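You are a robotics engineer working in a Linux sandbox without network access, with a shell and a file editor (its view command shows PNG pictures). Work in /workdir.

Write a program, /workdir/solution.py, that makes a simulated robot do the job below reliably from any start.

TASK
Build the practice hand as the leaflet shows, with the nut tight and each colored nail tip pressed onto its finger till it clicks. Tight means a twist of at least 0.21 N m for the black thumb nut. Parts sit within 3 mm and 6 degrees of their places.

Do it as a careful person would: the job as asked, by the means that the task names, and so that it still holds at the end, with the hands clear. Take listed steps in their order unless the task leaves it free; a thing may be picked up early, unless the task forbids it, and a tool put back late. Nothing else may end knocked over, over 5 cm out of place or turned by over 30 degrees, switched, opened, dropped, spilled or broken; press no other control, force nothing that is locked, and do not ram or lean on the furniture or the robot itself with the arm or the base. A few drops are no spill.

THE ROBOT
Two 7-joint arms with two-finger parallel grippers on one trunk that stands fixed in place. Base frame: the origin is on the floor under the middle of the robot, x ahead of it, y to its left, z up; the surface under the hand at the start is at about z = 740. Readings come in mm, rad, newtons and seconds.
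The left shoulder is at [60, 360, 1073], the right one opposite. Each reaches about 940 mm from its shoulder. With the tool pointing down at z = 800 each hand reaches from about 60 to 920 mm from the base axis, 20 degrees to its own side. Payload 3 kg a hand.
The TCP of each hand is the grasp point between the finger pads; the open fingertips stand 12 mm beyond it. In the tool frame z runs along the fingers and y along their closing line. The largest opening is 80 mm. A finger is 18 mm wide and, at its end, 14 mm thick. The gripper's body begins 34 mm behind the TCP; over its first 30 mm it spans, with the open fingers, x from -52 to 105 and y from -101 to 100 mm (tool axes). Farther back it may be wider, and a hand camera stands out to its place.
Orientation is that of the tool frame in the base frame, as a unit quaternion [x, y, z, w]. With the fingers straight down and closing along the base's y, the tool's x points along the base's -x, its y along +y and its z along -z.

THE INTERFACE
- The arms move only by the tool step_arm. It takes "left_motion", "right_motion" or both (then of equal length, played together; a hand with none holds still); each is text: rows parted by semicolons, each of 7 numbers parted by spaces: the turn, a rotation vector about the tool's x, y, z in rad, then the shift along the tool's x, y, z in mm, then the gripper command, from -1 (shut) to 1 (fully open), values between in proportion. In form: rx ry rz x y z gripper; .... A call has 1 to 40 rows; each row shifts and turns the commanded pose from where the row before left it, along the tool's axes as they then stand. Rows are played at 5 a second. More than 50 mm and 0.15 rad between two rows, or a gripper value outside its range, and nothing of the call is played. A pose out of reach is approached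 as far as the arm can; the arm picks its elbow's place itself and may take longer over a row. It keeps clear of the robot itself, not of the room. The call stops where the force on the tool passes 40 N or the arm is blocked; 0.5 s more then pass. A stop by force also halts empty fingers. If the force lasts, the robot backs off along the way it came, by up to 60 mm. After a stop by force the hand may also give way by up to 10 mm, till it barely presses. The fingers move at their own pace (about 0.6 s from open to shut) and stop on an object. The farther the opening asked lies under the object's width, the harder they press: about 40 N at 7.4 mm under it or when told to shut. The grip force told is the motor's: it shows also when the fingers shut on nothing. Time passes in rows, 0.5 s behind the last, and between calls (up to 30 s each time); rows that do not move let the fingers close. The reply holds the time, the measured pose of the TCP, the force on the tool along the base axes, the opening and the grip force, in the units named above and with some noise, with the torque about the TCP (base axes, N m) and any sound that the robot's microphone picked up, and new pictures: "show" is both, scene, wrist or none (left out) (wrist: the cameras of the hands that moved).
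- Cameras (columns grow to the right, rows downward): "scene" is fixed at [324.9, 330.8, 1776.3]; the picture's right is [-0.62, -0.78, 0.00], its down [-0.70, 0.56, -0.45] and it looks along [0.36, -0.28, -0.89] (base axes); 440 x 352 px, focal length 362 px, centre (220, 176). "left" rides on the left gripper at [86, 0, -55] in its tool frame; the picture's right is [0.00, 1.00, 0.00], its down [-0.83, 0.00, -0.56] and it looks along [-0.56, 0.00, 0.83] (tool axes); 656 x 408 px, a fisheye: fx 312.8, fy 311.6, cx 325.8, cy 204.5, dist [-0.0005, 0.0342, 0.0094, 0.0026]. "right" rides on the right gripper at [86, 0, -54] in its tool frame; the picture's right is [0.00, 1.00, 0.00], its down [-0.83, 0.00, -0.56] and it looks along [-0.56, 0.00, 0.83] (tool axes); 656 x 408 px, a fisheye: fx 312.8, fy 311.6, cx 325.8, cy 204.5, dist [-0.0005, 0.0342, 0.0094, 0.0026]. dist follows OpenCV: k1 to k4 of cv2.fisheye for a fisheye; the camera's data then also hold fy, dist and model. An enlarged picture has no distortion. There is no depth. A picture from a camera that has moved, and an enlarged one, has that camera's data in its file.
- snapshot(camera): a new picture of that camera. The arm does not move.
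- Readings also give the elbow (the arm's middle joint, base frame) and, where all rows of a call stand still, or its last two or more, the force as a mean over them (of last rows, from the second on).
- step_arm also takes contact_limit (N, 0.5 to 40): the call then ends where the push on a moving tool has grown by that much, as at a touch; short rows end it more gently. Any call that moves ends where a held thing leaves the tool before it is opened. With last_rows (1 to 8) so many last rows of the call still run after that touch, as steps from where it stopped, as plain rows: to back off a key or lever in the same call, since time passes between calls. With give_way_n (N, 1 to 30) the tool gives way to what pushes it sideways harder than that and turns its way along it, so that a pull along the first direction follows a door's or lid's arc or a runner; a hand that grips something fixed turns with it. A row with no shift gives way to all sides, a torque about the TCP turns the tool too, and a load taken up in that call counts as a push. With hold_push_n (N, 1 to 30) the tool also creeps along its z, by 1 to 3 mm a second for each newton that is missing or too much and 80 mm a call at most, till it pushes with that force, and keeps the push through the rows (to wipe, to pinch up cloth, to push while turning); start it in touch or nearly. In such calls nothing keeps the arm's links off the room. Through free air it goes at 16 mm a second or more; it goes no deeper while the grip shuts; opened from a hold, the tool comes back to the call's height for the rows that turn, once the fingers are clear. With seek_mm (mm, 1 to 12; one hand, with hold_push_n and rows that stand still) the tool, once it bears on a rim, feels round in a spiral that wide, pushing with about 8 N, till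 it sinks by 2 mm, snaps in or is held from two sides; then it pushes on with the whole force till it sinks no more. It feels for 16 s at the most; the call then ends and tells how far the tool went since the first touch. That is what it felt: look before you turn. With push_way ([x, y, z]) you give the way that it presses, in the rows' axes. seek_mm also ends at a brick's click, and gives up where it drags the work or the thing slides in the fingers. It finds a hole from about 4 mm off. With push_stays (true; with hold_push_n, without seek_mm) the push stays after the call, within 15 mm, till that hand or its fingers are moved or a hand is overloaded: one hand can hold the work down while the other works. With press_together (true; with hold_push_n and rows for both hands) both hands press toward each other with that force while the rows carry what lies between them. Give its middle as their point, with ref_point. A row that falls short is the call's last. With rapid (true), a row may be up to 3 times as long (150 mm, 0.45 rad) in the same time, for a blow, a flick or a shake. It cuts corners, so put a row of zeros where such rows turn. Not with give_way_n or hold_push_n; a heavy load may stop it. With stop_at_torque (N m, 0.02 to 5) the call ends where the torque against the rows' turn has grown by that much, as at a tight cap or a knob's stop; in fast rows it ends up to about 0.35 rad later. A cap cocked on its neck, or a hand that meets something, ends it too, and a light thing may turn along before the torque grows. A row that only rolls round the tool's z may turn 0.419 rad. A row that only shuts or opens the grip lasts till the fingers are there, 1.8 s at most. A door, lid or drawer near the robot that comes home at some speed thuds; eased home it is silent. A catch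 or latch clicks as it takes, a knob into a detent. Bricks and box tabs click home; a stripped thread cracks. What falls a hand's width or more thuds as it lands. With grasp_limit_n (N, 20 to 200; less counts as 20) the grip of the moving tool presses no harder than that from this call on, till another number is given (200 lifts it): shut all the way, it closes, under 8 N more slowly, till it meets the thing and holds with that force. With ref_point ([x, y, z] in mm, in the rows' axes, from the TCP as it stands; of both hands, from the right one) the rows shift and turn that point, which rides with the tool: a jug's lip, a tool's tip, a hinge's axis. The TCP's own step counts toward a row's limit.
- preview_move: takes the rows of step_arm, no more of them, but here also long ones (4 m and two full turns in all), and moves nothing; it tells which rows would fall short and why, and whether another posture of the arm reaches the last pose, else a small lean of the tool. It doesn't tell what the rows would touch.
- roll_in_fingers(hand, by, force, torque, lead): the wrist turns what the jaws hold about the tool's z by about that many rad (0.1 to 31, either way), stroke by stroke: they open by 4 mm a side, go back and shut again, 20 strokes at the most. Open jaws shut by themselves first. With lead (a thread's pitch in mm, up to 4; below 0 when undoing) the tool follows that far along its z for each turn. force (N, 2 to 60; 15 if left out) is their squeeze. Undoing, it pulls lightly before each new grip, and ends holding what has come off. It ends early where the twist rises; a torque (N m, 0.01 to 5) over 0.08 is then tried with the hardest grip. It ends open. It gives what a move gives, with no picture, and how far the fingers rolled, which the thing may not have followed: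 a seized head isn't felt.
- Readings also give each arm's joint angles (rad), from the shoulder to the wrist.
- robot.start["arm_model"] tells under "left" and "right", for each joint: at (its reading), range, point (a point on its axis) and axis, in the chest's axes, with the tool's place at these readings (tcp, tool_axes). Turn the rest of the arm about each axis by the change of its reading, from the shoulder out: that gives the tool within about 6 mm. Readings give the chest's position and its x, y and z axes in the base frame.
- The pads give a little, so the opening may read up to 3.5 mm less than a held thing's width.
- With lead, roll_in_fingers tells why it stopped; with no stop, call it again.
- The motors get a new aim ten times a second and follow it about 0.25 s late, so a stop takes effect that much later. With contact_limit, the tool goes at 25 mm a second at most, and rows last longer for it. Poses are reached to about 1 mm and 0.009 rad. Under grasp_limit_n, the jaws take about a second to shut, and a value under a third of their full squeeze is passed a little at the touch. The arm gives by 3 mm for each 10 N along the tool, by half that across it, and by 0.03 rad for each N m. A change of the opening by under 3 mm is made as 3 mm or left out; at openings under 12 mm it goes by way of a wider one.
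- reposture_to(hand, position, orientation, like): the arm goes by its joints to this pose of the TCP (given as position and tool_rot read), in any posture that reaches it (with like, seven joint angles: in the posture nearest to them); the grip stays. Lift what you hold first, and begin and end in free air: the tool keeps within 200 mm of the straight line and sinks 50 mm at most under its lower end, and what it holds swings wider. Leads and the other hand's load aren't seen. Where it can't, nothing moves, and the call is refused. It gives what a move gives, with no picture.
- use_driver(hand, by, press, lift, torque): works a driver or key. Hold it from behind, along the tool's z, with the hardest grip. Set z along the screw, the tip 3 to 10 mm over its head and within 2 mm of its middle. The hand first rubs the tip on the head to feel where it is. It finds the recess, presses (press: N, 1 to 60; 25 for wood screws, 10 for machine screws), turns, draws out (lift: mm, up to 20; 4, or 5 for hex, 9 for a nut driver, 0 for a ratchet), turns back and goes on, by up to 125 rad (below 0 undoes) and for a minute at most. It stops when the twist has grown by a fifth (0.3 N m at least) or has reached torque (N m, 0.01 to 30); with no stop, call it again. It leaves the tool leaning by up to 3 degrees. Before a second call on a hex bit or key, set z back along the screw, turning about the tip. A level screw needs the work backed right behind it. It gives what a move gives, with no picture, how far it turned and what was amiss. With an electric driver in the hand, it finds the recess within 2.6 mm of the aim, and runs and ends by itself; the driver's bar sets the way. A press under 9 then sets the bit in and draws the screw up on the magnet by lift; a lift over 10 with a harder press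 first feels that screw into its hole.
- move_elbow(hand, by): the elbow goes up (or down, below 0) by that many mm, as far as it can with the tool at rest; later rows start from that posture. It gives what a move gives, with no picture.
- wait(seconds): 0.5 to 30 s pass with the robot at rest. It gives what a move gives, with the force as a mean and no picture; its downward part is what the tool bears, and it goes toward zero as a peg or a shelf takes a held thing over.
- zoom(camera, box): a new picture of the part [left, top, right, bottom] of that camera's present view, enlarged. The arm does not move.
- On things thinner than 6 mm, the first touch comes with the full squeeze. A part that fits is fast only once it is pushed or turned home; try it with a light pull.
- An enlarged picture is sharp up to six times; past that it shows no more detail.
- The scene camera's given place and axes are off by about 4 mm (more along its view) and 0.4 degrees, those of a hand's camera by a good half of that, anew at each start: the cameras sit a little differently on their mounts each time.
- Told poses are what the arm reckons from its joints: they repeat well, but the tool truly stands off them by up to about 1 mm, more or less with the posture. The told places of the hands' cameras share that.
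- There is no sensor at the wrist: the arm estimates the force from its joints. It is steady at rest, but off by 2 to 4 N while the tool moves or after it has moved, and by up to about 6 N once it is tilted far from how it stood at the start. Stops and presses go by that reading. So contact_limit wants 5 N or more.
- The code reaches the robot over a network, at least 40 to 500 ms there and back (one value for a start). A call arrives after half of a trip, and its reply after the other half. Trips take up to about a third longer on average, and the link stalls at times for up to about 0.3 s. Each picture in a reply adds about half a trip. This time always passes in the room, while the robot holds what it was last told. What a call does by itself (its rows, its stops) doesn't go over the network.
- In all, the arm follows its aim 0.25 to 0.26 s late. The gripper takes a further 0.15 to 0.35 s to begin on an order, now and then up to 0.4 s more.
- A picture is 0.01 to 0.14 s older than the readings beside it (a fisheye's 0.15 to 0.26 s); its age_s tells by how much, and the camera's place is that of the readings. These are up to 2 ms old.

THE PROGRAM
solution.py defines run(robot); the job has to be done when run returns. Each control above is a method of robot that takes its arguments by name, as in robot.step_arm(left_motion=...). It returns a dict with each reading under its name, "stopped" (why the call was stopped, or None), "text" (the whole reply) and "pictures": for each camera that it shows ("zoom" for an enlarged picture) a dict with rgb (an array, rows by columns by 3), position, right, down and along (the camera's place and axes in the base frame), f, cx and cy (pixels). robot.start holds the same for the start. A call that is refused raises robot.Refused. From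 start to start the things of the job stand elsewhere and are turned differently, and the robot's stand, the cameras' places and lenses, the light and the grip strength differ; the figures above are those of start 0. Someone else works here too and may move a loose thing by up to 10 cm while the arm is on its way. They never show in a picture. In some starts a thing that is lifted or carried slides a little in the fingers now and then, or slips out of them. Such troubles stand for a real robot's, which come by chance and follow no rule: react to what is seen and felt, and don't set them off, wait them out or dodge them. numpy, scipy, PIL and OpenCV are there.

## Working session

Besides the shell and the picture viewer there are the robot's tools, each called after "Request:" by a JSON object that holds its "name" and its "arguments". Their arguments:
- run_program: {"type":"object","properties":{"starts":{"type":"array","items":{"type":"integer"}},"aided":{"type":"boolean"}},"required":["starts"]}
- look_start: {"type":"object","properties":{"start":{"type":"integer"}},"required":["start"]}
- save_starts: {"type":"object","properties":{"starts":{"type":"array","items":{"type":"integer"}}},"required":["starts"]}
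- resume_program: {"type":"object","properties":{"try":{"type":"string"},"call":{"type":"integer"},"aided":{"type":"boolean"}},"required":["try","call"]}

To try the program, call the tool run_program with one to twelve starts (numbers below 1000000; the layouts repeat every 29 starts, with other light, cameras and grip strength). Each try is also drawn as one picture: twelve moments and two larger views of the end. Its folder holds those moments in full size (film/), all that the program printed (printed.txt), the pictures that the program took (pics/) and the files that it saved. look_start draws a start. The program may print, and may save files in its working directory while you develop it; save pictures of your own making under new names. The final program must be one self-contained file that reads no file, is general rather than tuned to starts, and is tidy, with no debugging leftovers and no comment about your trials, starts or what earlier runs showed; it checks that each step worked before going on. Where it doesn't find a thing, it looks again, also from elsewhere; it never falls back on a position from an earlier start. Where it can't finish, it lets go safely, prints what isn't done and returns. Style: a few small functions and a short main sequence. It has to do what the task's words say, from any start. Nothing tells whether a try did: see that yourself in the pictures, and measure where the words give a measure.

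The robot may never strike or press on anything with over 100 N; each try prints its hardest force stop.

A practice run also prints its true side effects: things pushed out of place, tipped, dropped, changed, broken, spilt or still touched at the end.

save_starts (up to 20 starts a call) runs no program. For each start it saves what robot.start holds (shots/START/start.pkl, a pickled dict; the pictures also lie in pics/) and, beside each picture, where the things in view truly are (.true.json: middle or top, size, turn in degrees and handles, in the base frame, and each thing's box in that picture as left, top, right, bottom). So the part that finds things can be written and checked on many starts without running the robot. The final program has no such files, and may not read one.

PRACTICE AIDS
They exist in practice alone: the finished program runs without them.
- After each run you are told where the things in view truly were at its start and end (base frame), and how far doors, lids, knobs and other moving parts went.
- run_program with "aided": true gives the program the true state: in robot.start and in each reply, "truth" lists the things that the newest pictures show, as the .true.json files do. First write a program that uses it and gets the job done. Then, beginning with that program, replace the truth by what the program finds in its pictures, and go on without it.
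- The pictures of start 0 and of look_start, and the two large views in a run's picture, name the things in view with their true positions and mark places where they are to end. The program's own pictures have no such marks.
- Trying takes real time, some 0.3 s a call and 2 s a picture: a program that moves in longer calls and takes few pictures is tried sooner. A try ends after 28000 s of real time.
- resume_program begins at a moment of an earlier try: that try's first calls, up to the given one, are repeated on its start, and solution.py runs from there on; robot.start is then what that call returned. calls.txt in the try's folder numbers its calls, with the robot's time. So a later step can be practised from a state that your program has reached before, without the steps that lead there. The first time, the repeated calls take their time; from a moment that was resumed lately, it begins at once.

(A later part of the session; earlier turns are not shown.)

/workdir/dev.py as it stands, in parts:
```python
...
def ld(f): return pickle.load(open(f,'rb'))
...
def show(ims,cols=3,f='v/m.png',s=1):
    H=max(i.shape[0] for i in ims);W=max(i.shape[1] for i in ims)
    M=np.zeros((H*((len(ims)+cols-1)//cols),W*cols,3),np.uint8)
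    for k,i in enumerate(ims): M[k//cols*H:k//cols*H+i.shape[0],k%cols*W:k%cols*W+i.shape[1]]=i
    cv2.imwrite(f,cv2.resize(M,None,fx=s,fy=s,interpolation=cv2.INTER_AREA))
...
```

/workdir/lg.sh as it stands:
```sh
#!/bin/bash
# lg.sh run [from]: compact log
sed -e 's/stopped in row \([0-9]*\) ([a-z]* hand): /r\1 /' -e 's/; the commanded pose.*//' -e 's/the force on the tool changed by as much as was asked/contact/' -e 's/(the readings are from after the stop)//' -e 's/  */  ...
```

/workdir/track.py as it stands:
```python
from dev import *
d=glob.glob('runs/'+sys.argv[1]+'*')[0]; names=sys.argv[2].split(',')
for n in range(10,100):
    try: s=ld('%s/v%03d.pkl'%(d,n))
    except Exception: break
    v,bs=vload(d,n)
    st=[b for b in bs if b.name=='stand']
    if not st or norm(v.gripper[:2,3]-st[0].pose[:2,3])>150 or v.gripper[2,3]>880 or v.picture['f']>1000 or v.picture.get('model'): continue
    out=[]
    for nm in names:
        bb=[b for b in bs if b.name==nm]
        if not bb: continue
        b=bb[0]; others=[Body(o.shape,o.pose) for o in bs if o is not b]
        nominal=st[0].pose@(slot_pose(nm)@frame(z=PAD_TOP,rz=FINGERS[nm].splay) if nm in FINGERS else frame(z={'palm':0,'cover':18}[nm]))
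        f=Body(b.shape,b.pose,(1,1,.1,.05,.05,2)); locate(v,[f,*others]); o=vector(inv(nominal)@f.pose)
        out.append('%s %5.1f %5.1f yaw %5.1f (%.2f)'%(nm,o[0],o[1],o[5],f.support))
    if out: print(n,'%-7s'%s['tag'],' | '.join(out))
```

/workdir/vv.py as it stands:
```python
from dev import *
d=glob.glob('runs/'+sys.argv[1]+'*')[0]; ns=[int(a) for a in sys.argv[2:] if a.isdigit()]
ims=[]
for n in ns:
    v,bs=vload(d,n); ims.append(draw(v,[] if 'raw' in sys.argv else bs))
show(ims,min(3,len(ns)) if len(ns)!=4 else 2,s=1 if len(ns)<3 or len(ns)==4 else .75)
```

Request:
{"name": "run_program", "arguments": {"starts": [0,1,2,4,6,7,9,10], "aided": true}}

```text
start 0: the program ran to its end; ended at 843 s after 340 calls; force stops 0; side effects: none; picture: runs/020_start0/film.png
truly, at the start (base frame, mm): practice hand palm middle [651.0, 340.0, 749.0], turned -58.0 degrees; practice hand cover middle [454.0, 380.0, 746.0], turned 32.0 degrees; practice thumb middle [714.0, -290.0, 749.0], turned -86.0 degrees; practice index finger middle [836.0, -197.0, 749.0], turned 58.0 degrees; practice middle finger middle [476.0, 71.0, 749.0], turned 111.0 degrees; practice ring finger middle [648.0, -68.0, 749.0], turned 35.0 degrees; practice little finger middle [518.0, -66.0, 749.0], turned -120.0 degrees; black thumb nut middle [627.0, 461.0, 748.0], turned -142.0 degrees; teal nail tip middle [768.0, 325.0, 762.0], turned -90.0 degrees; red nail tip middle [768.0, 460.0, 762.0], turned -90.0 degrees; pink nail tip middle [768.0, 370.0, 762.0], turned -90.0 degrees; purple nail tip middle [768.0, 280.0, 762.0], turned -90.0 degrees; orange nail tip middle [768.0, 415.0, 762.0], turned -90.0 degrees; leaflet middle [961.0, 100.0, 873.0],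 turned -75.0 degrees
truly, at the end (base frame, mm): practice hand palm middle [694.0, 110.0, 771.0], turned -90.0 degrees; practice hand cover middle [695.0, 110.0, 786.0], turned -90.0 degrees; practice thumb middle [672.0, 167.0, 775.0], turned -148.0 degrees; practice index finger middle [622.0, 154.0, 775.0], turned -114.0 degrees; practice middle finger middle [615.0, 123.0, 775.0], turned -95.0 degrees; practice ring finger middle [619.0, 93.0, 775.0], turned -79.0 degrees; practice little finger middle [630.0, 65.0, 775.0], turned -60.0 degrees; black thumb nut middle [691.0, 110.0, 801.0], turned 178.0 degrees; teal nail tip middle [655.0, 199.0, 782.0], turned -149.0 degrees; red nail tip middle [582.0, 170.0, 782.0], turned -115.0 degrees; pink nail tip middle [568.0, 127.0, 782.0], turned -95.0 degrees; purple nail tip middle [575.0, 86.0, 782.0], turned -80.0 degrees; orange nail tip middle [596.0, 49.0, 782.0], turned -60.0 degrees
DONE

start 1: the program ran to its end; ended at 194 s after 97 calls; force stops 0; side effects: none; picture: runs/020_start1/film.png
truly, at the start (base frame, mm): practice hand palm middle [551.0, 94.0, 749.0], turned 6.0 degrees; practice hand cover middle [666.0, 377.0, 746.0], turned -15.0 degrees; practice thumb middle [856.0, -60.0, 749.0], turned -10.0 degrees; practice index finger middle [593.0, -258.0, 749.0], turned -13.0 degrees; practice middle finger middle [860.0, -430.0, 749.0], turned 63.0 degrees; practice ring finger middle [847.0, -167.0, 749.0], turned 172.0 degrees; practice little finger middle [467.0, -301.0, 749.0], turned 138.0 degrees; black thumb nut middle [644.0, 122.0, 748.0], turned -122.0 degrees; teal nail tip middle [823.0, 156.0, 762.0], turned -101.0 degrees; red nail tip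 middle [849.0, 289.0, 762.0], turned -101.0 degrees; pink nail tip middle [832.0, 200.0, 762.0], turned -101.0 degrees; purple nail tip middle [815.0, 112.0, 762.0], turned -101.0 degrees; orange nail tip middle [840.0, 245.0, 762.0], turned -101.0 degrees; nail tip holder middle [833.0, 200.0, 751.0], turned -101.0 degrees
truly, at the end (base frame, mm): practice hand palm middle [745.0, -90.0, 771.0], turned -90.0 degrees; practice hand cover middle [666.0, 377.0, 746.0], turned -15.0 degrees; practice thumb middle [856.0, -60.0, 749.0], turned -10.0 degrees; practice index finger middle [672.0, -47.0, 775.0], turned -112.0 degrees; practice middle finger middle [860.0, -430.0, 749.0], turned 63.0 degrees; practice ring finger middle [847.0, -167.0, 749.0], turned 172.0 degrees; practice little finger middle [467.0, -301.0, 749.0], turned 138.0 degrees; black thumb nut middle [644.0, 122.0, 748.0], turned -122.0 degrees; teal nail tip middle [823.0, 156.0, 762.0], turned -101.0 degrees; red nail tip middle [849.0, 289.0, 762.0], turned -101.0 degrees; pink nail tip middle [832.0, 200.0, 762.0], turned -101.0 degrees; purple nail tip middle [815.0, 112.0, 762.0], turned -101.0 degrees; orange nail tip middle [840.0, 245.0, 762.0], turned -101.0 degrees; leaflet middle [994.0, -57.0, 873.0], turned -90.0 degrees; nail tip holder middle [833.0, 200.0, 751.0], turned -101.0 degrees
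EXC thumb Failed('there is no way to take it')

start 2: the program ran to its end; ended at 898 s after 365 calls; force stops 0; side effects: none; picture: runs/020_start2/film.png
truly, at the start (base frame, mm): practice hand palm middle [631.0, 260.0, 749.0], turned 112.0 degrees; practice hand cover middle [628.0, 445.0, 746.0], turned 23.0 degrees; practice thumb middle [687.0, -191.0, 749.0], turned -88.0 degrees; practice index finger middle [654.0, -418.0, 749.0], turned -76.0 degrees; practice middle finger middle [839.0, -288.0, 749.0], turned -42.0 degrees; practice ring finger middle [660.0, -118.0, 749.0], turned -56.0 degrees; practice little finger middle [645.0, -296.0, 749.0], turned 139.0 degrees; black thumb nut middle [840.0, 479.0, 748.0], turned 25.0 degrees; teal nail tip middle [793.0, 234.0, 762.0], turned -92.0 degrees; red nail tip middle [797.0, 369.0, 762.0], turned -92.0 degrees; pink nail tip middle [794.0, 279.0, 762.0], turned -92.0 degrees; purple nail tip middle [792.0, 189.0, 762.0], turned -92.0 degrees; orange nail tip middle [796.0, 324.0, 762.0], turned -92.0 degrees; leaflet middle [977.0, 16.0, 873.0], turned -84.0 degrees; nail tip holder middle [796.0, 279.0, 751.0], turned -92.0 degrees
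truly, at the end (base frame, mm): practice hand palm middle [745.0, 10.0, 771.0], turned -89.0 degrees; practice hand cover middle [744.0, 10.0, 786.0], turned -90.0 degrees; practice thumb middle [722.0, 66.0, 775.0], turned -148.0 degrees; practice index finger middle [673.0, 53.0, 775.0], turned -113.0 degrees; practice middle finger middle [666.0, 22.0, 775.0], turned -96.0 degrees; practice ring finger middle [669.0, -5.0, 775.0], turned -82.0 degrees; practice little finger middle [680.0, -35.0, 775.0], turned -61.0 degrees; black thumb nut middle [741.0, 10.0, 801.0], turned -30.0 degrees; teal nail tip middle [706.0, 98.0, 782.0], turned -148.0 degrees; red nail tip middle [632.0, 68.0, 782.0], turned -114.0 degrees; pink nail tip middle [619.0, 27.0, 782.0], turned -96.0 degrees; purple nail tip middle [625.0, -11.0, 782.0], turned -83.0 degrees; orange nail tip middle [646.0, -51.0, 782.0], turned -60.0 degrees
DONE

start 4: the program ran to its end; ended at 322 s after 169 calls; force stops 0; side effects: none; picture: runs/020_start4/film.png
truly, at the start (base frame, mm): practice hand palm middle [627.0, 140.0, 749.0], turned -122.0 degrees; practice hand cover middle [609.0, 302.0, 746.0], turned -154.0 degrees; practice thumb middle [637.0, -228.0, 749.0], turned 166.0 degrees; practice index finger middle [807.0, -131.0, 749.0], turned 35.0 degrees; practice middle finger middle [552.0, -275.0, 749.0], turned 12.0 degrees; practice ring finger middle [794.0, -407.0, 749.0], turned 170.0 degrees; practice little finger middle [515.0, -404.0, 749.0], turned -109.0 degrees; black thumb nut middle [686.0, 440.0, 748.0], turned 108.0 degrees; teal nail tip middle [804.0, 180.0, 762.0], turned -101.0 degrees; red nail tip middle [830.0, 313.0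, 762.0], turned -101.0 degrees; pink nail tip middle [813.0, 224.0, 762.0], turned -101.0 degrees; purple nail tip middle [796.0, 136.0, 762.0], turned -101.0 degrees; orange nail tip middle [822.0, 269.0, 762.0], turned -101.0 degrees; nail tip holder middle [815.0, 224.0, 751.0], turned -101.0 degrees
truly, at the end (base frame, mm): practice hand palm middle [694.0, -40.0, 771.0], turned -91.0 degrees; practice hand cover middle [609.0, 302.0, 746.0], turned -154.0 degrees; practice thumb middle [673.0, 17.0, 775.0], turned -149.0 degrees; practice index finger middle [623.0, 4.0, 775.0], turned -112.0 degrees; practice middle finger middle [552.0, -275.0, 749.0], turned 12.0 degrees; practice ring finger middle [688.0, -253.0, 750.0], turned -144.0 degrees; practice little finger middle [628.0, -81.0, 775.0], turned -64.0 degrees; black thumb nut middle [686.0, 440.0, 748.0], turned 108.0 degrees; teal nail tip middle [804.0, 180.0, 762.0], turned -101.0 degrees; red nail tip middle [830.0, 313.0, 762.0], turned -101.0 degrees; pink nail tip middle [813.0, 224.0, 762.0], turned -101.0 degrees; purple nail tip middle [796.0, 136.0, 762.0], turned -101.0 degrees; orange nail tip middle [822.0, 269.0, 762.0], turned -101.0 degrees
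ring: it slipped out of the jaws
ring: it slipped out of the jaws
EXC ring Failed('it is nowhere to be seen')

start 6: the program ran to its end; ended at 863 s after 362 calls; force stops 0; side effects: none; picture: runs/020_start6/film.png
truly, at the start (base frame, mm): practice hand palm middle [847.0, 301.0, 749.0], turned -90.0 degrees; practice hand cover middle [620.0, 372.0, 746.0], turned -56.0 degrees; practice thumb middle [798.0, 111.0, 749.0], turned 46.0 degrees; practice index finger middle [473.0, -44.0, 749.0], turned -62.0 degrees; practice middle finger middle [554.0, -340.0, 749.0], turned 143.0 degrees; practice ring finger middle [588.0, -206.0, 749.0], turned -124.0 degrees; practice little finger middle [786.0, -133.0, 749.0], turned 76.0 degrees; black thumb nut middle [749.0, 438.0, 748.0], turned 171.0 degrees; teal nail tip middle [736.0, 234.0, 762.0], turned -97.0 degrees; red nail tip middle [753.0, 368.0, 762.0], turned -97.0 degrees; pink nail tip middle [741.0, 278.0, 762.0], turned -97.0 degrees; purple nail tip middle [730.0, 189.0, 762.0], turned -97.0 degrees; orange nail tip middle [747.0, 323.0, 762.0], turned -97.0 degrees; nail tip holder middle [743.0, 278.0, 751.0], turned -97.0 degrees; leaflet middle [968.0, -84.0, 873.0], turned -84.0 degrees
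truly, at the end (base frame, mm): practice hand palm middle [694.0, 10.0, 771.0], turned -89.0 degrees; practice hand cover middle [695.0, 10.0, 786.0], turned -90.0 degrees; practice thumb middle [671.0, 66.0, 775.0], turned -147.0 degrees; practice index finger middle [621.0, 52.0, 775.0], turned -112.0 degrees; practice middle finger middle [615.0, 21.0, 775.0], turned -95.0 degrees; practice ring finger middle [618.0, -8.0, 775.0], turned -79.0 degrees; practice little finger middle [630.0, -36.0, 775.0], turned -59.0 degrees; black thumb nut middle [691.0, 10.0, 801.0], turned 114.0 degrees; teal nail tip middle [654.0, 98.0, 782.0], turned -146.0 degrees; red nail tip middle [580.0, 66.0, 782.0], turned -112.0 degrees; pink nail tip middle [568.0, 26.0, 782.0], turned -95.0 degrees; purple nail tip middle [575.0, -16.0, 782.0], turned -79.0 degrees; orange nail tip middle [597.0, -53.0, 782.0], turned -58.0 degrees
DONE

start 7: the program ran to its end; ended at 1003 s after 375 calls; force stops 1, the hardest at 40 N; side effects: none; picture: runs/020_start7/film.png
truly, at the start (base frame, mm): practice hand palm middle [672.0, 87.0, 749.0], turned -90.0 degrees; practice hand cover middle [763.0, 449.0, 746.0], turned -69.0 degrees; practice thumb middle [817.0, -254.0, 749.0], turned -173.0 degrees; practice index finger middle [486.0, -426.0, 749.0], turned -150.0 degrees; practice middle finger middle [604.0, -272.0, 749.0], turned -11.0 degrees; practice ring finger middle [710.0, -454.0, 749.0], turned 169.0 degrees; practice little finger middle [747.0, -352.0, 749.0], turned -56.0 degrees; black thumb nut middle [447.0, 303.0, 748.0], turned 151.0 degrees; teal nail tip middle [806.0, 108.0, 762.0], turned -74.0 degrees; red nail tip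 middle [768.0, 238.0, 762.0], turned -74.0 degrees; pink nail tip middle [793.0, 151.0, 762.0], turned -74.0 degrees; purple nail tip middle [818.0, 65.0, 762.0], turned -74.0 degrees; orange nail tip middle [780.0, 194.0, 762.0], turned -74.0 degrees; nail tip holder middle [795.0, 152.0, 751.0], turned -74.0 degrees
truly, at the end (base frame, mm): practice hand palm middle [695.0, -90.0, 771.0], turned -91.0 degrees; practice hand cover middle [694.0, -90.0, 786.0], turned -90.0 degrees; practice thumb middle [674.0, -33.0, 775.0], turned -149.0 degrees; practice index finger middle [623.0, -46.0, 775.0], turned -112.0 degrees; practice middle finger middle [616.0, -76.0, 775.0], turned -96.0 degrees; practice ring finger middle [619.0, -105.0, 775.0], turned -80.0 degrees; practice little finger middle [629.0, -133.0, 775.0], turned -61.0 degrees; black thumb nut middle [691.0, -90.0, 801.0], turned 97.0 degrees; teal nail tip middle [658.0, 0.0, 782.0], turned -148.0 degrees; red nail tip middle [582.0, -32.0, 782.0], turned -112.0 degrees; pink nail tip middle [569.0, -71.0, 782.0], turned -96.0 degrees; purple nail tip middle [575.0, -112.0, 782.0], turned -80.0 degrees; orange nail tip middle [595.0, -149.0, 782.0], turned -61.0 degrees
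palm: something is in the way of the jaws
palm: it slipped out of the jaws
DONE

start 9: the program ran to its end; ended at 1075 s after 413 calls; force stops 7, the hardest at 40 N; side effects: whand nail ring is still touched; picture: runs/020_start9/film.png
truly, at the start (base frame, mm): practice hand palm middle [500.0, 156.0, 749.0], turned 34.0 degrees; practice hand cover middle [464.0, 300.0, 746.0], turned -21.0 degrees; practice thumb middle [467.0, -228.0, 749.0], turned 14.0 degrees; practice index finger middle [640.0, -466.0, 749.0], turned -96.0 degrees; practice middle finger middle [750.0, -168.0, 749.0], turned 14.0 degrees; practice ring finger middle [722.0, -285.0, 749.0], turned 42.0 degrees; practice little finger middle [510.0, -394.0, 749.0], turned -111.0 degrees; black thumb nut middle [626.0, 89.0, 748.0], turned 68.0 degrees; teal nail tip middle [750.0, 152.0, 762.0], turned -99.0 degrees; red nail tip middle [771.0, 286.0, 762.0], turned -99.0 degrees; pink nail tip middle [757.0, 197.0, 762.0], turned -99.0 degrees; purple nail tip middle [744.0, 108.0, 762.0], turned -99.0 degrees; orange nail tip middle [764.0, 241.0, 762.0], turned -99.0 degrees; nail tip holder middle [759.0, 196.0, 751.0], turned -99.0 degrees; leaflet middle [905.0, -161.0, 873.0], turned -90.0 degrees
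truly, at the end (base frame, mm): practice hand palm middle [645.0, -90.0, 771.0], turned -90.0 degrees; practice hand cover middle [644.0, -90.0, 786.0], turned -90.0 degrees; practice thumb middle [623.0, -33.0, 775.0], turned -148.0 degrees; practice index finger middle [573.0, -47.0, 775.0], turned -113.0 degrees; practice middle finger middle [566.0, -76.0, 775.0], turned -96.0 degrees; practice ring finger middle [569.0, -108.0, 775.0], turned -77.0 degrees; practice little finger middle [580.0, -134.0, 775.0], turned -61.0 degrees; black thumb nut middle [641.0, -90.0, 801.0], turned 9.0 degrees; teal nail tip middle [606.0, -1.0, 782.0], turned -148.0 degrees; red nail tip middle [532.0, -32.0, 782.0], turned -112.0 degrees; pink nail tip middle [757.0, 197.0, 762.0], turned -99.0 degrees; purple nail tip middle [523.0, -120.0, 807.0], turned 103.0 degrees; orange nail tip middle [545.0, -149.0, 782.0], turned -61.0 degrees; leaflet middle [905.0, -161.0, 873.0], turned -90.0 degrees; nail tip holder middle [759.0, 196.0, 751.0], turned -99.0 degrees
thumb: it slipped out of the jaws
middle: something is in the way of the jaws
middle: something is in the way of the jaws
middle: it slipped out of the jaws
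orange: it slipped out of the jaws
purple: it slipped out of the jaws
EXC purple Failed('it does not go in')

start 10: the program ran to its end; ended at 941 s after 371 calls; force stops 0; side effects: none; picture: runs/020_start10/film.png
truly, at the start (base frame, mm): practice hand palm middle [498.0, 152.0, 749.0], turned -96.0 degrees; practice hand cover middle [632.0, 358.0, 746.0], turned 167.0 degrees; practice thumb middle [661.0, -223.0, 749.0], turned 146.0 degrees; practice index finger middle [446.0, -338.0, 749.0], turned -103.0 degrees; practice middle finger middle [587.0, -279.0, 749.0], turned -21.0 degrees; practice ring finger middle [535.0, -172.0, 749.0], turned -107.0 degrees; practice little finger middle [773.0, -237.0, 749.0], turned -98.0 degrees; black thumb nut middle [679.0, 141.0, 748.0], turned 73.0 degrees; teal nail tip middle [802.0, 104.0, 762.0], turned -90.0 degrees; red nail tip middle [801.0, 239.0, 762.0], turned -90.0 degrees; pink nail tip middle [801.0, 149.0, 762.0], turned -90.0 degrees; purple nail tip middle [802.0, 59.0, 762.0], turned -90.0 degrees; orange nail tip middle [801.0, 194.0, 762.0], turned -90.0 degrees; nail tip holder middle [803.0, 149.0, 751.0], turned -90.0 degrees; leaflet middle [948.0, -50.0, 873.0], turned -88.0 degrees
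truly, at the end (base frame, mm): practice hand palm middle [644.0, -40.0, 771.0], turned -90.0 degrees; practice hand cover middle [644.0, -41.0, 786.0], turned -90.0 degrees; practice thumb middle [623.0, 16.0, 775.0], turned -149.0 degrees; practice index finger middle [572.0, 3.0, 775.0], turned -113.0 degrees; practice middle finger middle [565.0, -28.0, 775.0], turned -95.0 degrees; practice ring finger middle [569.0, -58.0, 775.0], turned -78.0 degrees; practice little finger middle [580.0, -85.0, 775.0], turned -60.0 degrees; black thumb nut middle [641.0, -40.0, 801.0], turned 8.0 degrees; teal nail tip middle [606.0, 49.0, 782.0], turned -149.0 degrees; red nail tip middle [531.0, 17.0, 782.0], turned -113.0 degrees; pink nail tip middle [519.0, -23.0, 782.0], turned -96.0 degrees; purple nail tip middle [526.0, -66.0, 782.0], turned -80.0 degrees; orange nail tip middle [546.0, -101.0, 782.0], turned -61.0 degrees
palm: something is in the way of the jaws
palm: something is in the way of the jaws
DONE
```

```bash
cd /workdir; ls -la --time-style=full-iso runs/020_start*/log.txt runs/020_start*/v001.png | awk '{print $7,$9}'; for r in 0 1 2 4 6 7 9 10; do echo "--- $r"; ./lg.sh 020_start$r/ | grep -e LOST -e TRANSFER -e FING -e EXC | cut -c1-190; done
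```

```text
01:46:28.749741035 runs/020_start0/log.txt
01:23:38.629725859 runs/020_start0/v001.png
01:27:44.469734844 runs/020_start1/log.txt
01:23:06.325724678 runs/020_start1/v001.png
01:48:07.063595785 runs/020_start10/log.txt
01:23:40.885725941 runs/020_start10/v001.png
01:48:04.846262247 runs/020_start2/log.txt
01:23:06.433724682 runs/020_start2/v001.png
01:31:13.645742489 runs/020_start4/log.txt
01:23:07.593724725 runs/020_start4/v001.png
01:47:02.758023498 runs/020_start6/log.txt
01:23:39.372030546 runs/020_start6/v001.png
01:49:04.701011739 runs/020_start7/log.txt
01:23:42.313725994 runs/020_start7/v001.png
01:51:53.987618289 runs/020_start9/log.txt
01:23:09.301724787 runs/020_start9/v001.png
--- 0
--- 1
--- 2
--- 4
--- 6
--- 7
--- 9
--- 10sed: can't read runs/020_start0/*/log.txt: No such file or directory
sed: can't read runs/020_start1/*/log.txt: No such file or directory
sed: can't read runs/020_start2/*/log.txt: No such file or directory
sed: can't read runs/020_start4/*/log.txt: No such file or directory
sed: can't read runs/020_start6/*/log.txt: No such file or directory
sed: can't read runs/020_start7/*/log.txt: No such file or directory
sed: can't read runs/020_start9/*/log.txt: No such file or directory
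sed: can't read runs/020_start10/*/log.txt: No such file or directory
```

```bash
cd /workdir; sed -i 's#runs/$1\*/log.txt#runs/$1/log.txt#' lg.sh; sed -i "s#d=glob.glob('runs/'+sys.argv\[1\]+'\*')\[0\]#d='runs/'+sys.argv[1]#" vv.py track.py; for r in 0 1 2 4 6 7 9 10; do echo "--- $r"; ./lg.sh 020_start$r | grep -e LOST -e TRANSFER -e EXC | cut -c1-150; done; for r in 0 6 10; do ./lg.sh 020_start$r | grep FING | cut -c1-200; done
```

```text
--- 0
[40] TRANSFER index right grip [-27.27 -0. 13.96 9.42 -0. 179.75] there [ 0. -0. 0. -0. -0. -0.] to [ 678.43 -173.25 740.33 0. 0. 150. ]
[75] TRANSFER thumb right grip [-30. 0. 14. 0. 0. 0.] there [-0. 0. 0. 0. 0. 0.] to [ 632.8 -214.2 740.33 0. 0. 0. ]
--- 1
[20] TRANSFER palm right grip [33. 0. 17. 0. 0. 0.] there [ 0. -0. 0. 0. -0. -0.] to [528.67 97.92 740.46 0. 0. 120. ]
[61] TRANSFER index right grip [-28. 0. 14. 0. 0. 0.] there [-0. 0. 0. -0. 0. -0.] to [ 586.67 -248.98 740.46 0. 0. 90. ]
[97] EXC Traceback (most recent call last):
--- 2
[64] TRANSFER index right grip [-28. 0. 14. 0. 0. 0.] there [-0. 0. 0. 0. 0. -0.] to [ 668.42 -422.22 740.77 0. 0. 0. ]
[168] TRANSFER middle right grip [-57. 0. 14. 0. 0. 0.] there [ 0. -0. 0. -0. -0. -0.] to [ 730.63 -275.2 740.77 0. 0. 0. ]
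--- 4
[20] TRANSFER palm left grip [33. 0. 17. 0. 0. 0.] there [ 0. 0. 0. 0. -0. -12.] to [523.2 190.28 740.03 0. 0. -30. ]
[130] LOST ring it slipped out of the jaws
[141] LOST ring it slipped out of the jaws
[169] EXC Traceback (most recent call last):
--- 6
[20] TRANSFER palm left grip [ 31.54 0. 16.85 0. -12. 0. ] there [ 0. 0. 0. -0. 0. 0.] to [522.67 246.21 739.99 0. 0. 0. ]
[80] TRANSFER thumb left grip [-30. 0. 14. 0. 0. 180.] there [ 0. 0. 0. -0. -0. -0.] to [620.43 235.62 739.99 0. 0. 60. ]
--- 7
[24] TRANSFER palm left grip [33. 0. 17. 0. 0. 0.] there [ 0. 0. 0. -0. 0. 12.] to [638.22 130.34 739.82 0. 0. 0. ]
[28] LOST palm something is in the way of the jaws
[31] TRANSFER palm left grip [33. 0. 17. 0. 0. 0.] there [ 0. 0.97 2.34 -8. -0. -0. ] to [638.22 130.34 739.82 0. 0. 0. ]
[54] LOST palm it slipped out of the jaws
[124] TRANSFER little right grip [-24. 0. 14. 0. 0. 0.] there [0. 0. 0. 0. 0. 0.] to [ 720.34 -329.94 739.82 0. 0. 0. ]
--- 9
[74] LOST thumb it slipped out of the jaws
[146] TRANSFER middle right grip [-57. 0. 14. 0. 0. 180.] there [ 0. 0. 0. 0. 0. 45.] to [ 700.03 -244.54 740.3 0. 0. 90. ]
[150] LOST middle something is in the way of the jaws
[153] TRANSFER middle right grip [-57. 0. 14. 0. 0. 180.] there [ 0. 0. 0. -0. -0. 45.] to [ 700.03 -244.54 740.3 0. 0. 90. ]
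[157] LOST middle something is in the way of the jaws
[160] TRANSFER middle right grip [-57. 0. 14. 0. 0. 0.] there [-0. 0.97 2.41 -8. 0. -0. ] to [ 700.03 -244.54 740.3 0. 0. 90. ]
[168] LOST middle it slipped out of the jaws
[171] TRANSFER middle right grip [-57. 0. 14. 0. 0. 0.] there [-0. 0.97 2.81 -8. 0. -0. ] to [ 700.03 -244.54 740.3 0. 0. 90. ]
[326] LOST orange it slipped out of the jaws
[361] LOST purple it slipped out of the jaws
[413] EXC Traceback (most recent call last):
--- 10
[16] TRANSFER palm left grip [33. 0. 17. 0. 0. 0.] there [ 0. -0. -0. 0. 0. 12.] to [493.78 217.24 739.73 0. 0. 0. ]
[20] LOST palm something is in the way of the jaws
[23] TRANSFER palm left grip [33. 0. 17. 0. 0. 0.] there [-0. 0. 0. 0. -0. 12.] to [493.78 217.24 739.73 0. 0. 0. ]
[27] LOST palm something is in the way of the jaws
[117] TRANSFER ring left grip [-52. 0. 14. 0. 0. 0.] there [ 0. -0. 0. -0. 0. 30.] to [ 525.16 -216.63 739.73 0. 0. 0. ]
[162] TRANSFER middle right grip [-57. 0. 14. 0. 0. 0.] there [-0. 0. 0. 0. -0. 0.] to [ 584.47 -244.54 739.73 0. 0. 90. ]
[151] FING before [('index', [622.0, 152.0], -112.0), ('little', [629.0, 66.0], -62.0), ('ring', [618.0, 93.0], -79.0), ('middle', [476.0, 71.0], 111.0)]
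[153] FING open [('index', [622.0, 152.0], -112.0), ('little', [630.0, 65.0], -59.0), ('ring', [618.0, 93.0], -80.0), ('middle', [476.0, 71.0], 111.0)]
[155] FING up12 [('index', [622.0, 152.0], -112.0), ('little', [630.0, 65.0], -59.0), ('ring', [618.0, 93.0], -80.0), ('middle', [476.0, 71.0], 111.0)]
[175] FING before [('index', [622.0, 153.0], -112.0), ('little', [629.0, 66.0], -60.0), ('ring', [618.0, 93.0], -79.0), ('middle', [615.0, 124.0], -95.0)]
[177] FING open [('index', [622.0, 154.0], -114.0), ('little', [629.0, 66.0], -60.0), ('ring', [618.0, 93.0], -79.0), ('middle', [615.0, 123.0], -95.0)]
[179] FING up12 [('index', [622.0, 154.0], -114.0), ('little', [629.0, 66.0], -60.0), ('ring', [618.0, 93.0], -79.0), ('middle', [615.0, 123.0], -95.0)]
[153] FING before [('index', [621.0, 52.0], -113.0), ('little', [630.0, -35.0], -63.0), ('ring', [619.0, -8.0], -79.0), ('middle', [554.0, -340.0], 143.0)]
[155] FING open [('index', [621.0, 52.0], -113.0), ('little', [631.0, -37.0], -58.0), ('ring', [619.0, -8.0], -79.0), ('middle', [554.0, -340.0], 143.0)]
[157] FING up12 [('index', [621.0, 52.0], -113.0), ('little', [631.0, -37.0], -58.0), ('ring', [619.0, -8.0], -79.0), ('middle', [554.0, -340.0], 143.0)]
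[178] FING before [('index', [621.0, 52.0], -112.0), ('little', [630.0, -36.0], -59.0), ('ring', [619.0, -8.0], -79.0), ('middle', [614.0, 22.0], -94.0)]
[180] FING open [('index', [621.0, 52.0], -112.0), ('little', [630.0, -36.0], -59.0), ('ring', [619.0, -8.0], -79.0), ('middle', [614.0, 22.0], -94.0)]
[182] FING up12 [('index', [621.0, 52.0], -112.0), ('little', [630.0, -36.0], -59.0), ('ring', [619.0, -8.0], -79.0), ('middle', [614.0, 22.0], -94.0)]
[127] FING before [('index', [572.0, 3.0], -112.0), ('little', [579.0, -84.0], -63.0), ('ring', [500.0, -218.0], -91.0), ('middle', [587.0, -279.0], -21.0)]
[129] FING open [('index', [572.0, 3.0], -112.0), ('little', [579.0, -84.0], -63.0), ('ring', [500.0, -218.0], -91.0), ('middle', [587.0, -279.0], -21.0)]
[131] FING up12 [('index', [572.0, 3.0], -112.0), ('little', [579.0, -84.0], -63.0), ('ring', [500.0, -218.0], -91.0), ('middle', [587.0, -279.0], -21.0)]
[151] FING before [('index', [572.0, 3.0], -113.0), ('little', [579.0, -84.0], -63.0), ('ring', [569.0, -57.0], -80.0), ('middle', [587.0, -279.0], -21.0)]
[153] FING open [('index', [572.0, 3.0], -113.0), ('little', [580.0, -85.0], -59.0), ('ring', [569.0, -57.0], -80.0), ('middle', [587.0, -279.0], -21.0)]
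[155] FING up12 [('index', [572.0, 3.0], -113.0), ('little', [580.0, -85.0], -59.0), ('ring', [569.0, -57.0], -80.0), ('middle', [587.0, -279.0], -21.0)]
[171] FING before [('index', [572.0, 3.0], -113.0), ('little', [580.0, -85.0], -59.0), ('ring', [569.0, -57.0], -80.0), ('middle', [585.0, -275.0], 0.0)]
[173] FING open [('index', [572.0, 3.0], -113.0), ('little', [580.0, -85.0], -59.0), ('ring', [569.0, -57.0], -80.0), ('middle', [585.0, -275.0], 0.0)]
[175] FING up12 [('index', [572.0, 3.0], -113.0), ('little', [580.0, -85.0], -59.0), ('ring', [569.0, -57.0], -80.0), ('middle', [585.0, -275.0], 0.0)]
[194] FING before [('index', [572.0, 3.0], -113.0), ('little', [580.0, -85.0], -60.0), ('ring', [569.0, -56.0], -80.0), ('middle', [565.0, -27.0], -95.0)]
[196] FING open [('index', [572.0, 3.0], -113.0), ('little', [580.0, -85.0], -60.0), ('ring', [569.0, -57.0], -79.0), ('middle', [565.0, -27.0], -95.0)]
[198] FING up12 [('index', [572.0, 3.0], -113.0), ('little', [580.0, -85.0], -60.0), ('ring', [569.0, -57.0], -79.0), ('middle', [565.0, -27.0], -95.0)]
```

```bash
cd /workdir; ./lg.sh 020_start6 | sed -n '/===== ring/,/===== middle/p' | grep -v 'best v' | cut -c1-170 | tail -16; python3 - <<'EOF'
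from dev import *
for n in range(30,70):
    s=ld('runs/020_start6/v%03d.pkl'%n)
    if s['tag']=='ring': print(n,len(s['fits'][-1]),s['gripper'][:3,3])
EOF
```

```text
[152] left cl7 t 309.2 [593.9, -12.2, 780.0] F [0.2, 1.5, 5.9] w 15.6 STOP None {}
[152] lower ring 0.7 left [-0.74 0.5 -0.08 0.17 0.26 -0.27] held [ -52.12 -0.04 -13.62 -0.28 0.03 -179.96]
[153] fit v43 stand moved [ 0.98 0.04 0.55 0. -0. -0.27] at [691.72 9.9 762.15 0.02 -0.04 -0.25] sup 0.96
[153] fit v43 palm moved [-0.64 0. -0.39 0.01 -0.01 0.89] at [690.32 9.6 761.99 0.04 -0.03 1.71] sup 1.00
[153] measure ring slid [ 0.11 0.01 -0.09 0.07 -0. 0.02] sup 0.95
[153] TRUTH ring mine-true [-0.82 -0.17 0.07] yaw -0.1 tilt 0 true [619.0, -8.0, 775.0] -79.0 [766.0, 784.0]
[153] off [ 0.3 -0.21 -0.15 -0.23 -0.16 -0.83]
[153] FING before [('index', [621.0, 52.0], -113.0), ('little', [630.0, -35.0], -63.0), ('ring', [619.0, -8.0], -79.0), ('middle', [554.0, -340.0], 143.0)]
[155] FING open [('index', [621.0, 52.0], -113.0), ('little', [631.0, -37.0], -58.0), ('ring', [619.0, -8.0], -79.0), ('middle', [554.0, -340.0], 143.0)]
[157] FING up12 [('index', [621.0, 52.0], -113.0), ('little', [631.0, -37.0], -58.0), ('ring', [619.0, -8.0], -79.0), ('middle', [554.0, -340.0], 143.0)]
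[160] fit v46 stand moved [-0.74 -0.44 -0.13 0. -0. 0.3 ] at [690.98 9.46 762.02 0.02 -0.04 0.05] sup 0.98
[160] fit v46 ring moved [ 0.89 -0.11 0.11 -0.11 0.21 -1.19] at [644.87 -2.88 766.44 -0.09 0.16 10.81] sup 0.95
[160] ring OFF [ 0.89 -0.11 0.11 -0.11 0.21 -1.19] sup 0.95
[160] TRUTH ring mine-true [-0.89 -0.6 0.37] yaw -0.2 tilt 0 true [619.0, -8.0, 775.0] -79.0 [766.0, 784.0]
[160] STATE ring
[160] ===== middle
39 8 [ 561.1 -204.4  890.6]
40 8 [ 563.1 -192.5  835.5]
41 8 [ 565.9 -192.6  754.1]
42 8 [592.8 -10.7 796.3]
43 8 [593.9 -12.2 780. ]
44 0 [593.9 -12.  779. ]
45 0 [593.6 -12.2 791. ]
46 8 [593.4 -11.5 828.6]
```

```bash
cd /workdir; python3 - <<'EOF'
from dev import *
ims=[cv2.imread('runs/020_start6/v%03d.png'%n)[::-1,::-1][60:440,60:500] for n in (43,44)]
show([cv2.resize(i,None,fx=1.5,fy=1.5,interpolation=cv2.INTER_CUBIC) for i in ims],2)
EOF
```

```text
(no output)
```

View /workdir/v/m.png

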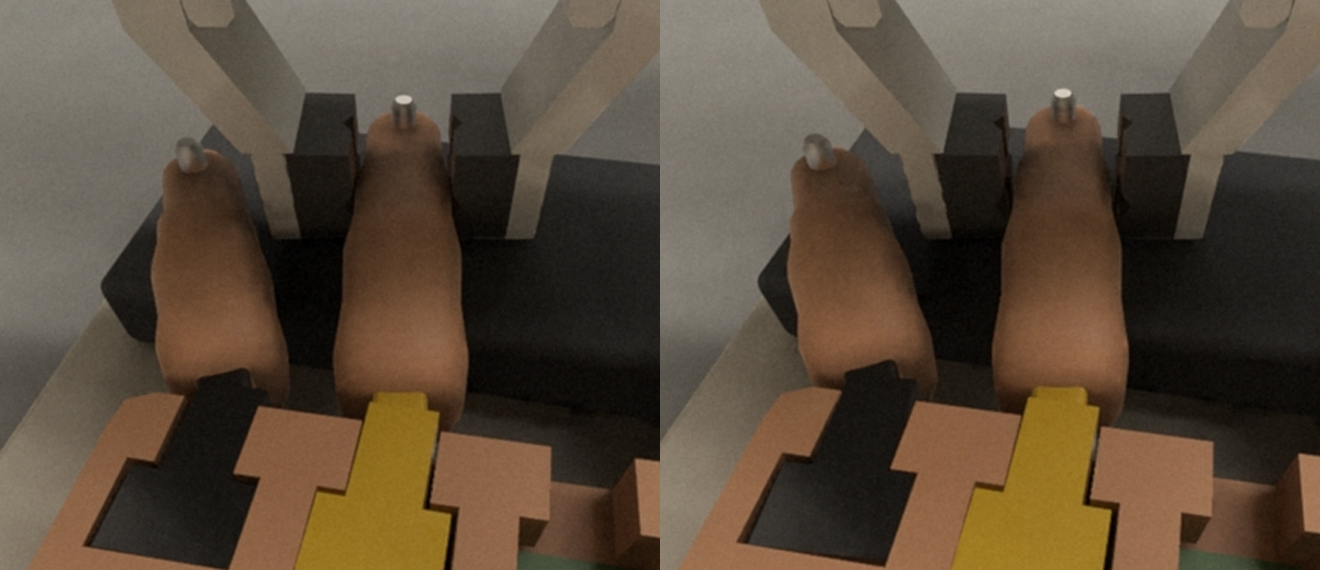

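```bash
cd /workdir; ./lg.sh 020_start9 | sed -n '/===== orange/,$p' | grep -v -e 'stand moved' -e circled | cut -c1-170 | head -75
```

```text
[315] ===== orange
[318] best v91 orange of 12 at [769.73 239.2 758.05 0. 0. -8.38] sup 0.97
[320] fit v92 orange moved [-0.22 -0.23 0.2 0. 0. -0.02] at [769.48 239.01 758.25 0. 0. -8.4 ] sup 1.00
[322] left cl9 t 857.8 [765.6, 240.0, 769.8] F [1.1, -1.1, 2.9] w 30.0 STOP None {}
[323] joint [-0.05 0.06 0.1 -0. 0. 0.15] sup 0.92
[323] TRUTH orange mine-true [-0.96 -1. 0.18] yaw 0.7 tilt 0 true [764.0, 241.0, 762.0] -99.0 [758.0, 765.0]
[326] left {} t 868.5 [470.6, -53.7, 808.0] F [1.1, -1.0, 0.6] w 0.0 STOP r30 the held thing left the tool
[326] LOST orange it slipped out of the jaws
[330] best v94 orange of 12 at [458.56 -6.22 740.06 0. -0. 157.3 ] sup 1.00
[333] fit v95 orange moved [-0.99 0.73 0.61 -0. 0. 0.18] at [459.2 -7.27 740.67 0. -0. 157.48] sup 0.99
[335] left cl9 t 892.7 [461.3, -8.2, 754.8] F [1.2, -1.0, 1.2] w 30.0 STOP None {}
[336] joint [ 0.34 -0.04 -0.75 -0. 0. 0.14] sup 0.75
[336] TRUTH orange mine-true [-0.12 -1.57 -0.25] yaw 0.6 tilt 0 true [465.0, -8.0, 744.0] 67.0 [740.0, 747.0]
[340] fit v97 little moved [-2.42 -0.3 -0.07 0. -0. 1.58] at [ 593.63 -123.65 767.69 -0.03 -0.58 28.57] sup 0.90
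[341] fit v98 little moved [-0.13 0.02 -0.01 0. -0. 0.07] at [ 593.52 -123.7 767.68 -0.03 -0.58 28.64] sup 0.96
[341] best v98 orange of 3 at [ 552.04 -145.66 807.28 -0.02 -0.65 27.09] sup 0.98
[341] measure orange slid [-0.4 -0.14 0.39 -0.03 -0.2 0.02] sup 0.98
[341] TRUTH orange mine-true [-1.77 -1.61 0.04] yaw -0.9 tilt 1 true [548.0, -147.0, 811.0] -62.0 [807.0, 815.0]
[343] left cl9 t 910.0 [546.4, -149.3, 802.0] F [1.4, -1.0, 2.6] w 14.1 STOP None {}
[345] left cl7 t 919.3 [547.1, -149.4, 794.3] F [2.6, 0.6, 4.5] w 14.1 STOP None {}
[345] lower orange 0.7 left [ 0.04 -0.53 0.19 -0.08 -0.03 -0.1 ] held [ 3.81 -0.14 -14.11 -0.03 -6.2 0.02]
[346] left {'hold_push_n': 18} t 922.7 [546.6, -150.5, 789.5] F [0.8, 2.3, 16.3] w 14.1 STOP None {'heard': 'snap'}
[350] fit v99 orange moved [ 0.32 -0.07 -0.15 -0.17 1.16 0.1 ] at [ 549.09 -148.07 779.33 -0.48 0.52 28.74] sup 1.00
[350] orange OFF [ 0.32 -0.07 -0.15 -0.17 1.16 0.1 ] sup 1.00
[350] TRUTH orange mine-true [-1.56 -2.14 1.23] yaw -0.3 tilt 0 true [545.0, -149.0, 782.0] -61.0 [779.0, 786.0]
[350] STATE orange
[350] ===== purple
[353] best v100 purple of 12 at [749.39 105.23 757.97 0. 0. -7.97] sup 0.98
[355] fit v101 purple moved [ 0.04 -0.07 -0.4 0. -0. -0.08] at [749.42 105.15 757.57 0. -0. -8.05] sup 1.00
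[357] left cl9 t 941.5 [746.2, 106.0, 769.3] F [1.9, -0.9, 1.5] w 29.6 STOP None {}
[358] joint [-0.24 0.14 0.38 0. 0. -0.3 ] sup 0.89
[358] TRUTH purple mine-true [-1.2 -1.74 -0.23] yaw 0.6 tilt 0 true [744.0, 108.0, 762.0] -99.0 [758.0, 765.0]
[361] left {} t 951.9 [460.5, -98.4, 812.2] F [2.2, -0.8, -0.3] w 0.0 STOP r31 the held thing left the tool
[361] LOST purple it slipped out of the jaws
[365] best v103 purple of 12 at [ 442.45 -124.37 740.92 0. -0. -131.89] sup 0.76
[368] fit v104 purple moved [ 3.79 -1.13 0.45 -0. 0. -0.32] at [ 439.08 -126.44 741.38 0. 0. -132.21] sup 0.75
[370] left cl9 t 974.6 [440.2, -124.3, 755.1] F [2.0, -1.3, 1.7] w 30.0 STOP None {}
[371] joint [-0.06 -0.06 0.15 -0. 0. -0.39] sup 0.53
[371] TRUTH purple mine-true [-1.55 -1.59 1.35] yaw 177.4 tilt 180 true [445.0, -120.0, 744.0] -40.0 [740.0, 747.0]
[375] fit v106 ring moved [-0.84 0.11 0.15 0. -0.01 0.13] at [ 593.33 -101.65 766.74 0.04 0.21 10.59] sup 0.97
[376] fit v107 ring moved [-0.27 -0.05 -0.03 0. -0.01 0.01] at [ 593.07 -101.75 766.72 0.04 0.2 10.6 ] sup 0.95
[376] best v107 purple of 3 at [ 530.5 -114.2 803.99 -0.88 7.46 10.3 ] sup 0.91
[376] measure purple slid [ 0.18 -0.12 -0.19 -0.05 7.05 0.04] sup 0.91
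[376] TRUTH purple mine-true [ 0.67 -1.24 1.62] yaw 179.3 tilt 178 true [524.0, -114.0, 807.0] 101.0 [803.0, 811.0]
[378] left cl9 t 989.3 [527.2, -114.2, 800.3] F [1.7, -0.6, -1.1] w 14.1 STOP None {}
[380] left cl7 t 998.8 [526.5, -114.4, 797.1] F [2.8, 1.1, 1.8] w 14.1 STOP r3 contact
[380] lower purple 0.7 left [-0.07 -0.26 3.85 -0.17 0.28 -0.12] held [ 3.07 -0.12 -13.86 -0.05 1.05 0.05]
[381] left {'hold_push_n': 18} t 1002.1 [526.5, -115.3, 796.1] F [-1.4, 0.7, 17.2] w 14.1 STOP None {}
[382] left {'hold_push_n': 24} t 1003.2 [526.5, -115.4, 796.3] F [1.7, -0.9, 3.3] w 14.1 STOP r2 the force on the tool passed its limit at 40 N 
[385] fit v108 ring moved [ 0.24 -0.61 0.05 -0. -0. -0.78] at [ 593.68 -102.39 766.53 0.04 0.2 9.91] sup 0.78
[386] fit v109 ring moved [-0.06 0.09 0.02 0. -0.01 0.09] at [ 593.6 -102.32 766.55 0.05 0.19 10. ] sup 0.87
[386] best v109 purple of 3 at [ 530.36 -113.85 805.77 -0.02 -1.89 10.35] sup 0.91
[386] measure purple slid [ 0.58 -0.02 0.25 0.08 -2.08 -0.01] sup 0.91
[386] TRUTH purple mine-true [ 0.87 -1.02 1.38] yaw 179.3 tilt 171 true [523.0, -114.0, 808.0] 101.0 [802.0, 814.0]
[388] left cl9 t 1011.5 [526.5, -114.1, 798.9] F [1.6, 0.1, 0.3] w 14.1 STOP None {}
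[390] left cl7 t 1021.1 [527.3, -114.1, 796.3] F [2.2, -1.7, 2.1] w 14.1 STOP r4 contact
[390] lower purple 0.7 left [ 0.56 -0.21 3.48 0.09 0.16 -0.21] held [ 3.9 -0.14 -13.49 0.03 -1.03 0.03]
[391] left {'hold_push_n': 18} t 1024.4 [527.9, -115.6, 796.0] F [-0.9, -1.2, 17.2] w 14.1 STOP None {}
[392] left {'hold_push_n': 24} t 1025.8 [528.6, -116.1, 795.5] F [1.0, -1.1, 3.6] w 14.4 STOP r3 the force on the tool passed its limit at 40 N 
[395] fit v110 ring moved [-0.28 0.26 0.1 -0. -0.01 1.2 ] at [ 593.04 -102.17 766.72 0.05 0.18 11.2 ] sup 0.89
[396] fit v111 ring moved [ 0.09 -0.03 0.04 -0. -0.01 0.02] at [ 593.14 -102.18 766.76 0.05 0.18 11.22] sup 0.92
[396] best v111 purple of 3 at [ 530.2 -113.57 805.03 -0.54 6.98 9.88] sup 0.87
[396] measure purple slid [1.16 0.09 0.23 0.02 6.64 0. ] sup 0.87
[396] TRUTH purple mine-true [ 2.33 -0.6 0.62] yaw 179.9 tilt 179 true [522.0, -114.0, 809.0] 100.0 [805.0, 813.0]
[398] left cl9 t 1034.4 [524.1, -115.4, 799.3] F [0.4, -1.2, 1.2] w 14.4 STOP None {}
[400] left cl7 t 1043.8 [525.2, -116.2, 795.2] F [2.1, -1.5, 0.9] w 14.4 STOP r3 contact
[400] lower purple 1.2 left [ 0.79 -0.57 2.49 0.23 -0.11 -0.27] held [ 4.28 -0.05 -13.67 0.05 5.61 0.04]
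[401] left {'hold_push_n': 18} t 1046.5 [525.6, -117.7, 795.1] F [0.8, -0.9, 0.6] w 14.4 STOP r10 the force on the tool passed its limit at 40 N 
[402] left {'hold_push_n': 24} t 1049.0 [526.7, -119.1, 795.2] F [1.4, -0.5, 1.0] w 14.4 STOP r8 the force on the tool passed its limit at 40 N 
[405] fit v112 ring moved [-0.37 -0.62 -0.1 -0. -0.01 1.13] at [ 592.77 -101.9 766.11 0.05 0.17 12.38] sup 0.87
[406] fit v113 ring moved [-0.3 -0.12 -0.03 -0. -0.01 0.12] at [ 592.5 -102.08 766.08 0.05 0.16 12.5 ] sup 0.95
[406] best v113 purple of 3 at [ 529.32 -114.6 805.03 -0.21 0.78 10.98] sup 0.86
[406] measure purple slid [-0.17 -0.01 0.2 0.02 0.59 0.02] sup 0.86
[406] TRUTH purple mine-true [ 1.01 0.19 -0.06] yaw 180.0 tilt 174 true [522.0, -116.0, 809.0] 101.0 [804.0, 813.0]
[408] left cl9 t 1057.4 [524.7, -116.5, 798.0] F [0.1, -0.1, 0.5] w 14.4 STOP None {}
```

```bash
cd /workdir; ./lg.sh 020_start4 | sed -n '/===== ring/,$p' | grep -v -e 'stand moved' -e circled | cut -c1-170 | head -40; awk '/^\[128\]/,/^\[131\]/' runs/020_start4/texts.txt | grep -v -e joint -e elbow -e chest -e '^left' | cut -c1-250
```

```text
[119] ===== ring
[122] best v36 ring of 1 at [ 790.42 -431.83 740.65 0. 0. -100.41] sup 0.97
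[124] fit v37 ring moved [ 0.47 -0.12 0.68 0. 0. -0.12] at [ 790.21 -432.27 741.33 0. 0. -100.52] sup 0.97
[126] right cl9 t 256.5 [799.1, -380.8, 755.0] F [-0.1, 0.8, 0.2] w 31.7 STOP None {}
[127] joint [-0.56 -0.02 -0.34 -0. -0. 0.05] sup 0.92
[127] TRUTH ring mine-true [0.66 2.32 0.84] yaw -0.5 tilt 0 true [794.0, -407.0, 749.0] 170.0 [740.0, 758.0]
[130] right {} t 263.1 [645.7, -218.7, 793.4] F [0.1, -0.7, 0.5] w 0.0 STOP r16 the held thing left the tool
[130] LOST ring it slipped out of the jaws
[133] best v39 ring of 1 at [ 707.49 -280.22 740.53 -0. -0. -44.16] sup 0.92
[135] fit v40 ring moved [ 0.41 0.1 0.68 0. 0. -0.07] at [ 707.85 -280.43 741.21 0. 0. -44.23] sup 0.97
[137] right cl9 t 277.8 [670.5, -243.9, 756.0] F [0.2, -0.4, -1.4] w 31.5 STOP None {}
[138] joint [-0.51 0.12 -0.24 -0. -0. 0.09] sup 0.91
[138] TRUTH ring mine-true [-0.5 1.63 0.82] yaw -0.1 tilt 0 true [688.0, -263.0, 749.0] -134.0 [740.0, 758.0]
[141] right {} t 282.1 [651.1, -224.6, 795.4] F [0.3, 0.1, -0.7] w 0.0 STOP r4 the held thing left the tool
[141] LOST ring it slipped out of the jaws
[144] best v42 ring of 1 at [ 703.74 -274.27 740.11 0. 0. -54.82] sup 0.47
[147] best v43 ring of 1 at [ 703.44 -274.09 740.82 0. 0. -54.51] sup 0.45
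[162] best v44 ring of 1 at [ 703.82 -274.35 740.01 0. 0. -54.67] sup 0.46
[165] best v45 ring of 1 at [ 704.12 -274.44 739.92 -0. -0. -54.54] sup 0.47
[169] EXC Traceback (most recent call last):
 File "solution.py", line 1162, in run
 build_in(bench,name); dump(bench,name)
 ~~~~~~~~^^^^^^^^^^^^
 File "solution.py", line 1073, in build_in
 arm = pick(bench, name)
 File "solution.py", line 952, in pick
 part = bench.find(name)
 File "solution.py", line 794, in find
 raise Failed('it is nowhere to be seen')
<run_path>.Failed: it is nowhere to be seen

[128] step_arm {'right_motion': '0.00000 0.00000 0.00000 0.00000 0.00000 0.00000 -1.00000'} 
 time_s: 258.1
right_position: [799.2, -380.8, 755.0]
right_tool_rot: [-0.64, 0.768, -0.001, 0.001]
right_force: [0.1, 0.8, 0.1]
right_mean force: [0.11, 0.72, 0.1]
right_moment: [0.18, 0.08, -0.02]
right_width: 15.7
right_finger_force: 25.7
[129] step_arm {'right_motion': '-0.00000 0.00000 0.00000 -0.00068 -0.00751 -2.66666 -1.00000'} 
 time_s: 259.5
right_position: [799.6, -380.9, 763.0]
right_tool_rot: [-0.64, 0.768, -0.001, 0.001]
right_force: [0.0, -0.8, -1.0]
right_moment: [0.26, 0.06, -0.08]
right_width: 15.7
right_finger_force: 25.7
[130] step_arm {'right_motion': '0.00000 -0.00000 -0.00000 -0.00398 -0.04375 -15.52573 -1.000'} 
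 time_s: 263.1
right_position: [645.7, -218.7, 793.4]
right_tool_rot: [0.953, -0.302, 0.004, 0.001]
right_force: [0.1, -0.7, 0.5]
right_moment: [0.13, -0.01, 0.0]
right_width: 0.0
right_finger_force: 20.9
stopped in row 16 (right hand): the held thing left the tool; the commanded pose is now the measured one
[131] step_arm {'right_motion': '-0.00005 -0.00039 0.12037 0.22673 0.71231 -4.59998 1.00000;-'} 
```

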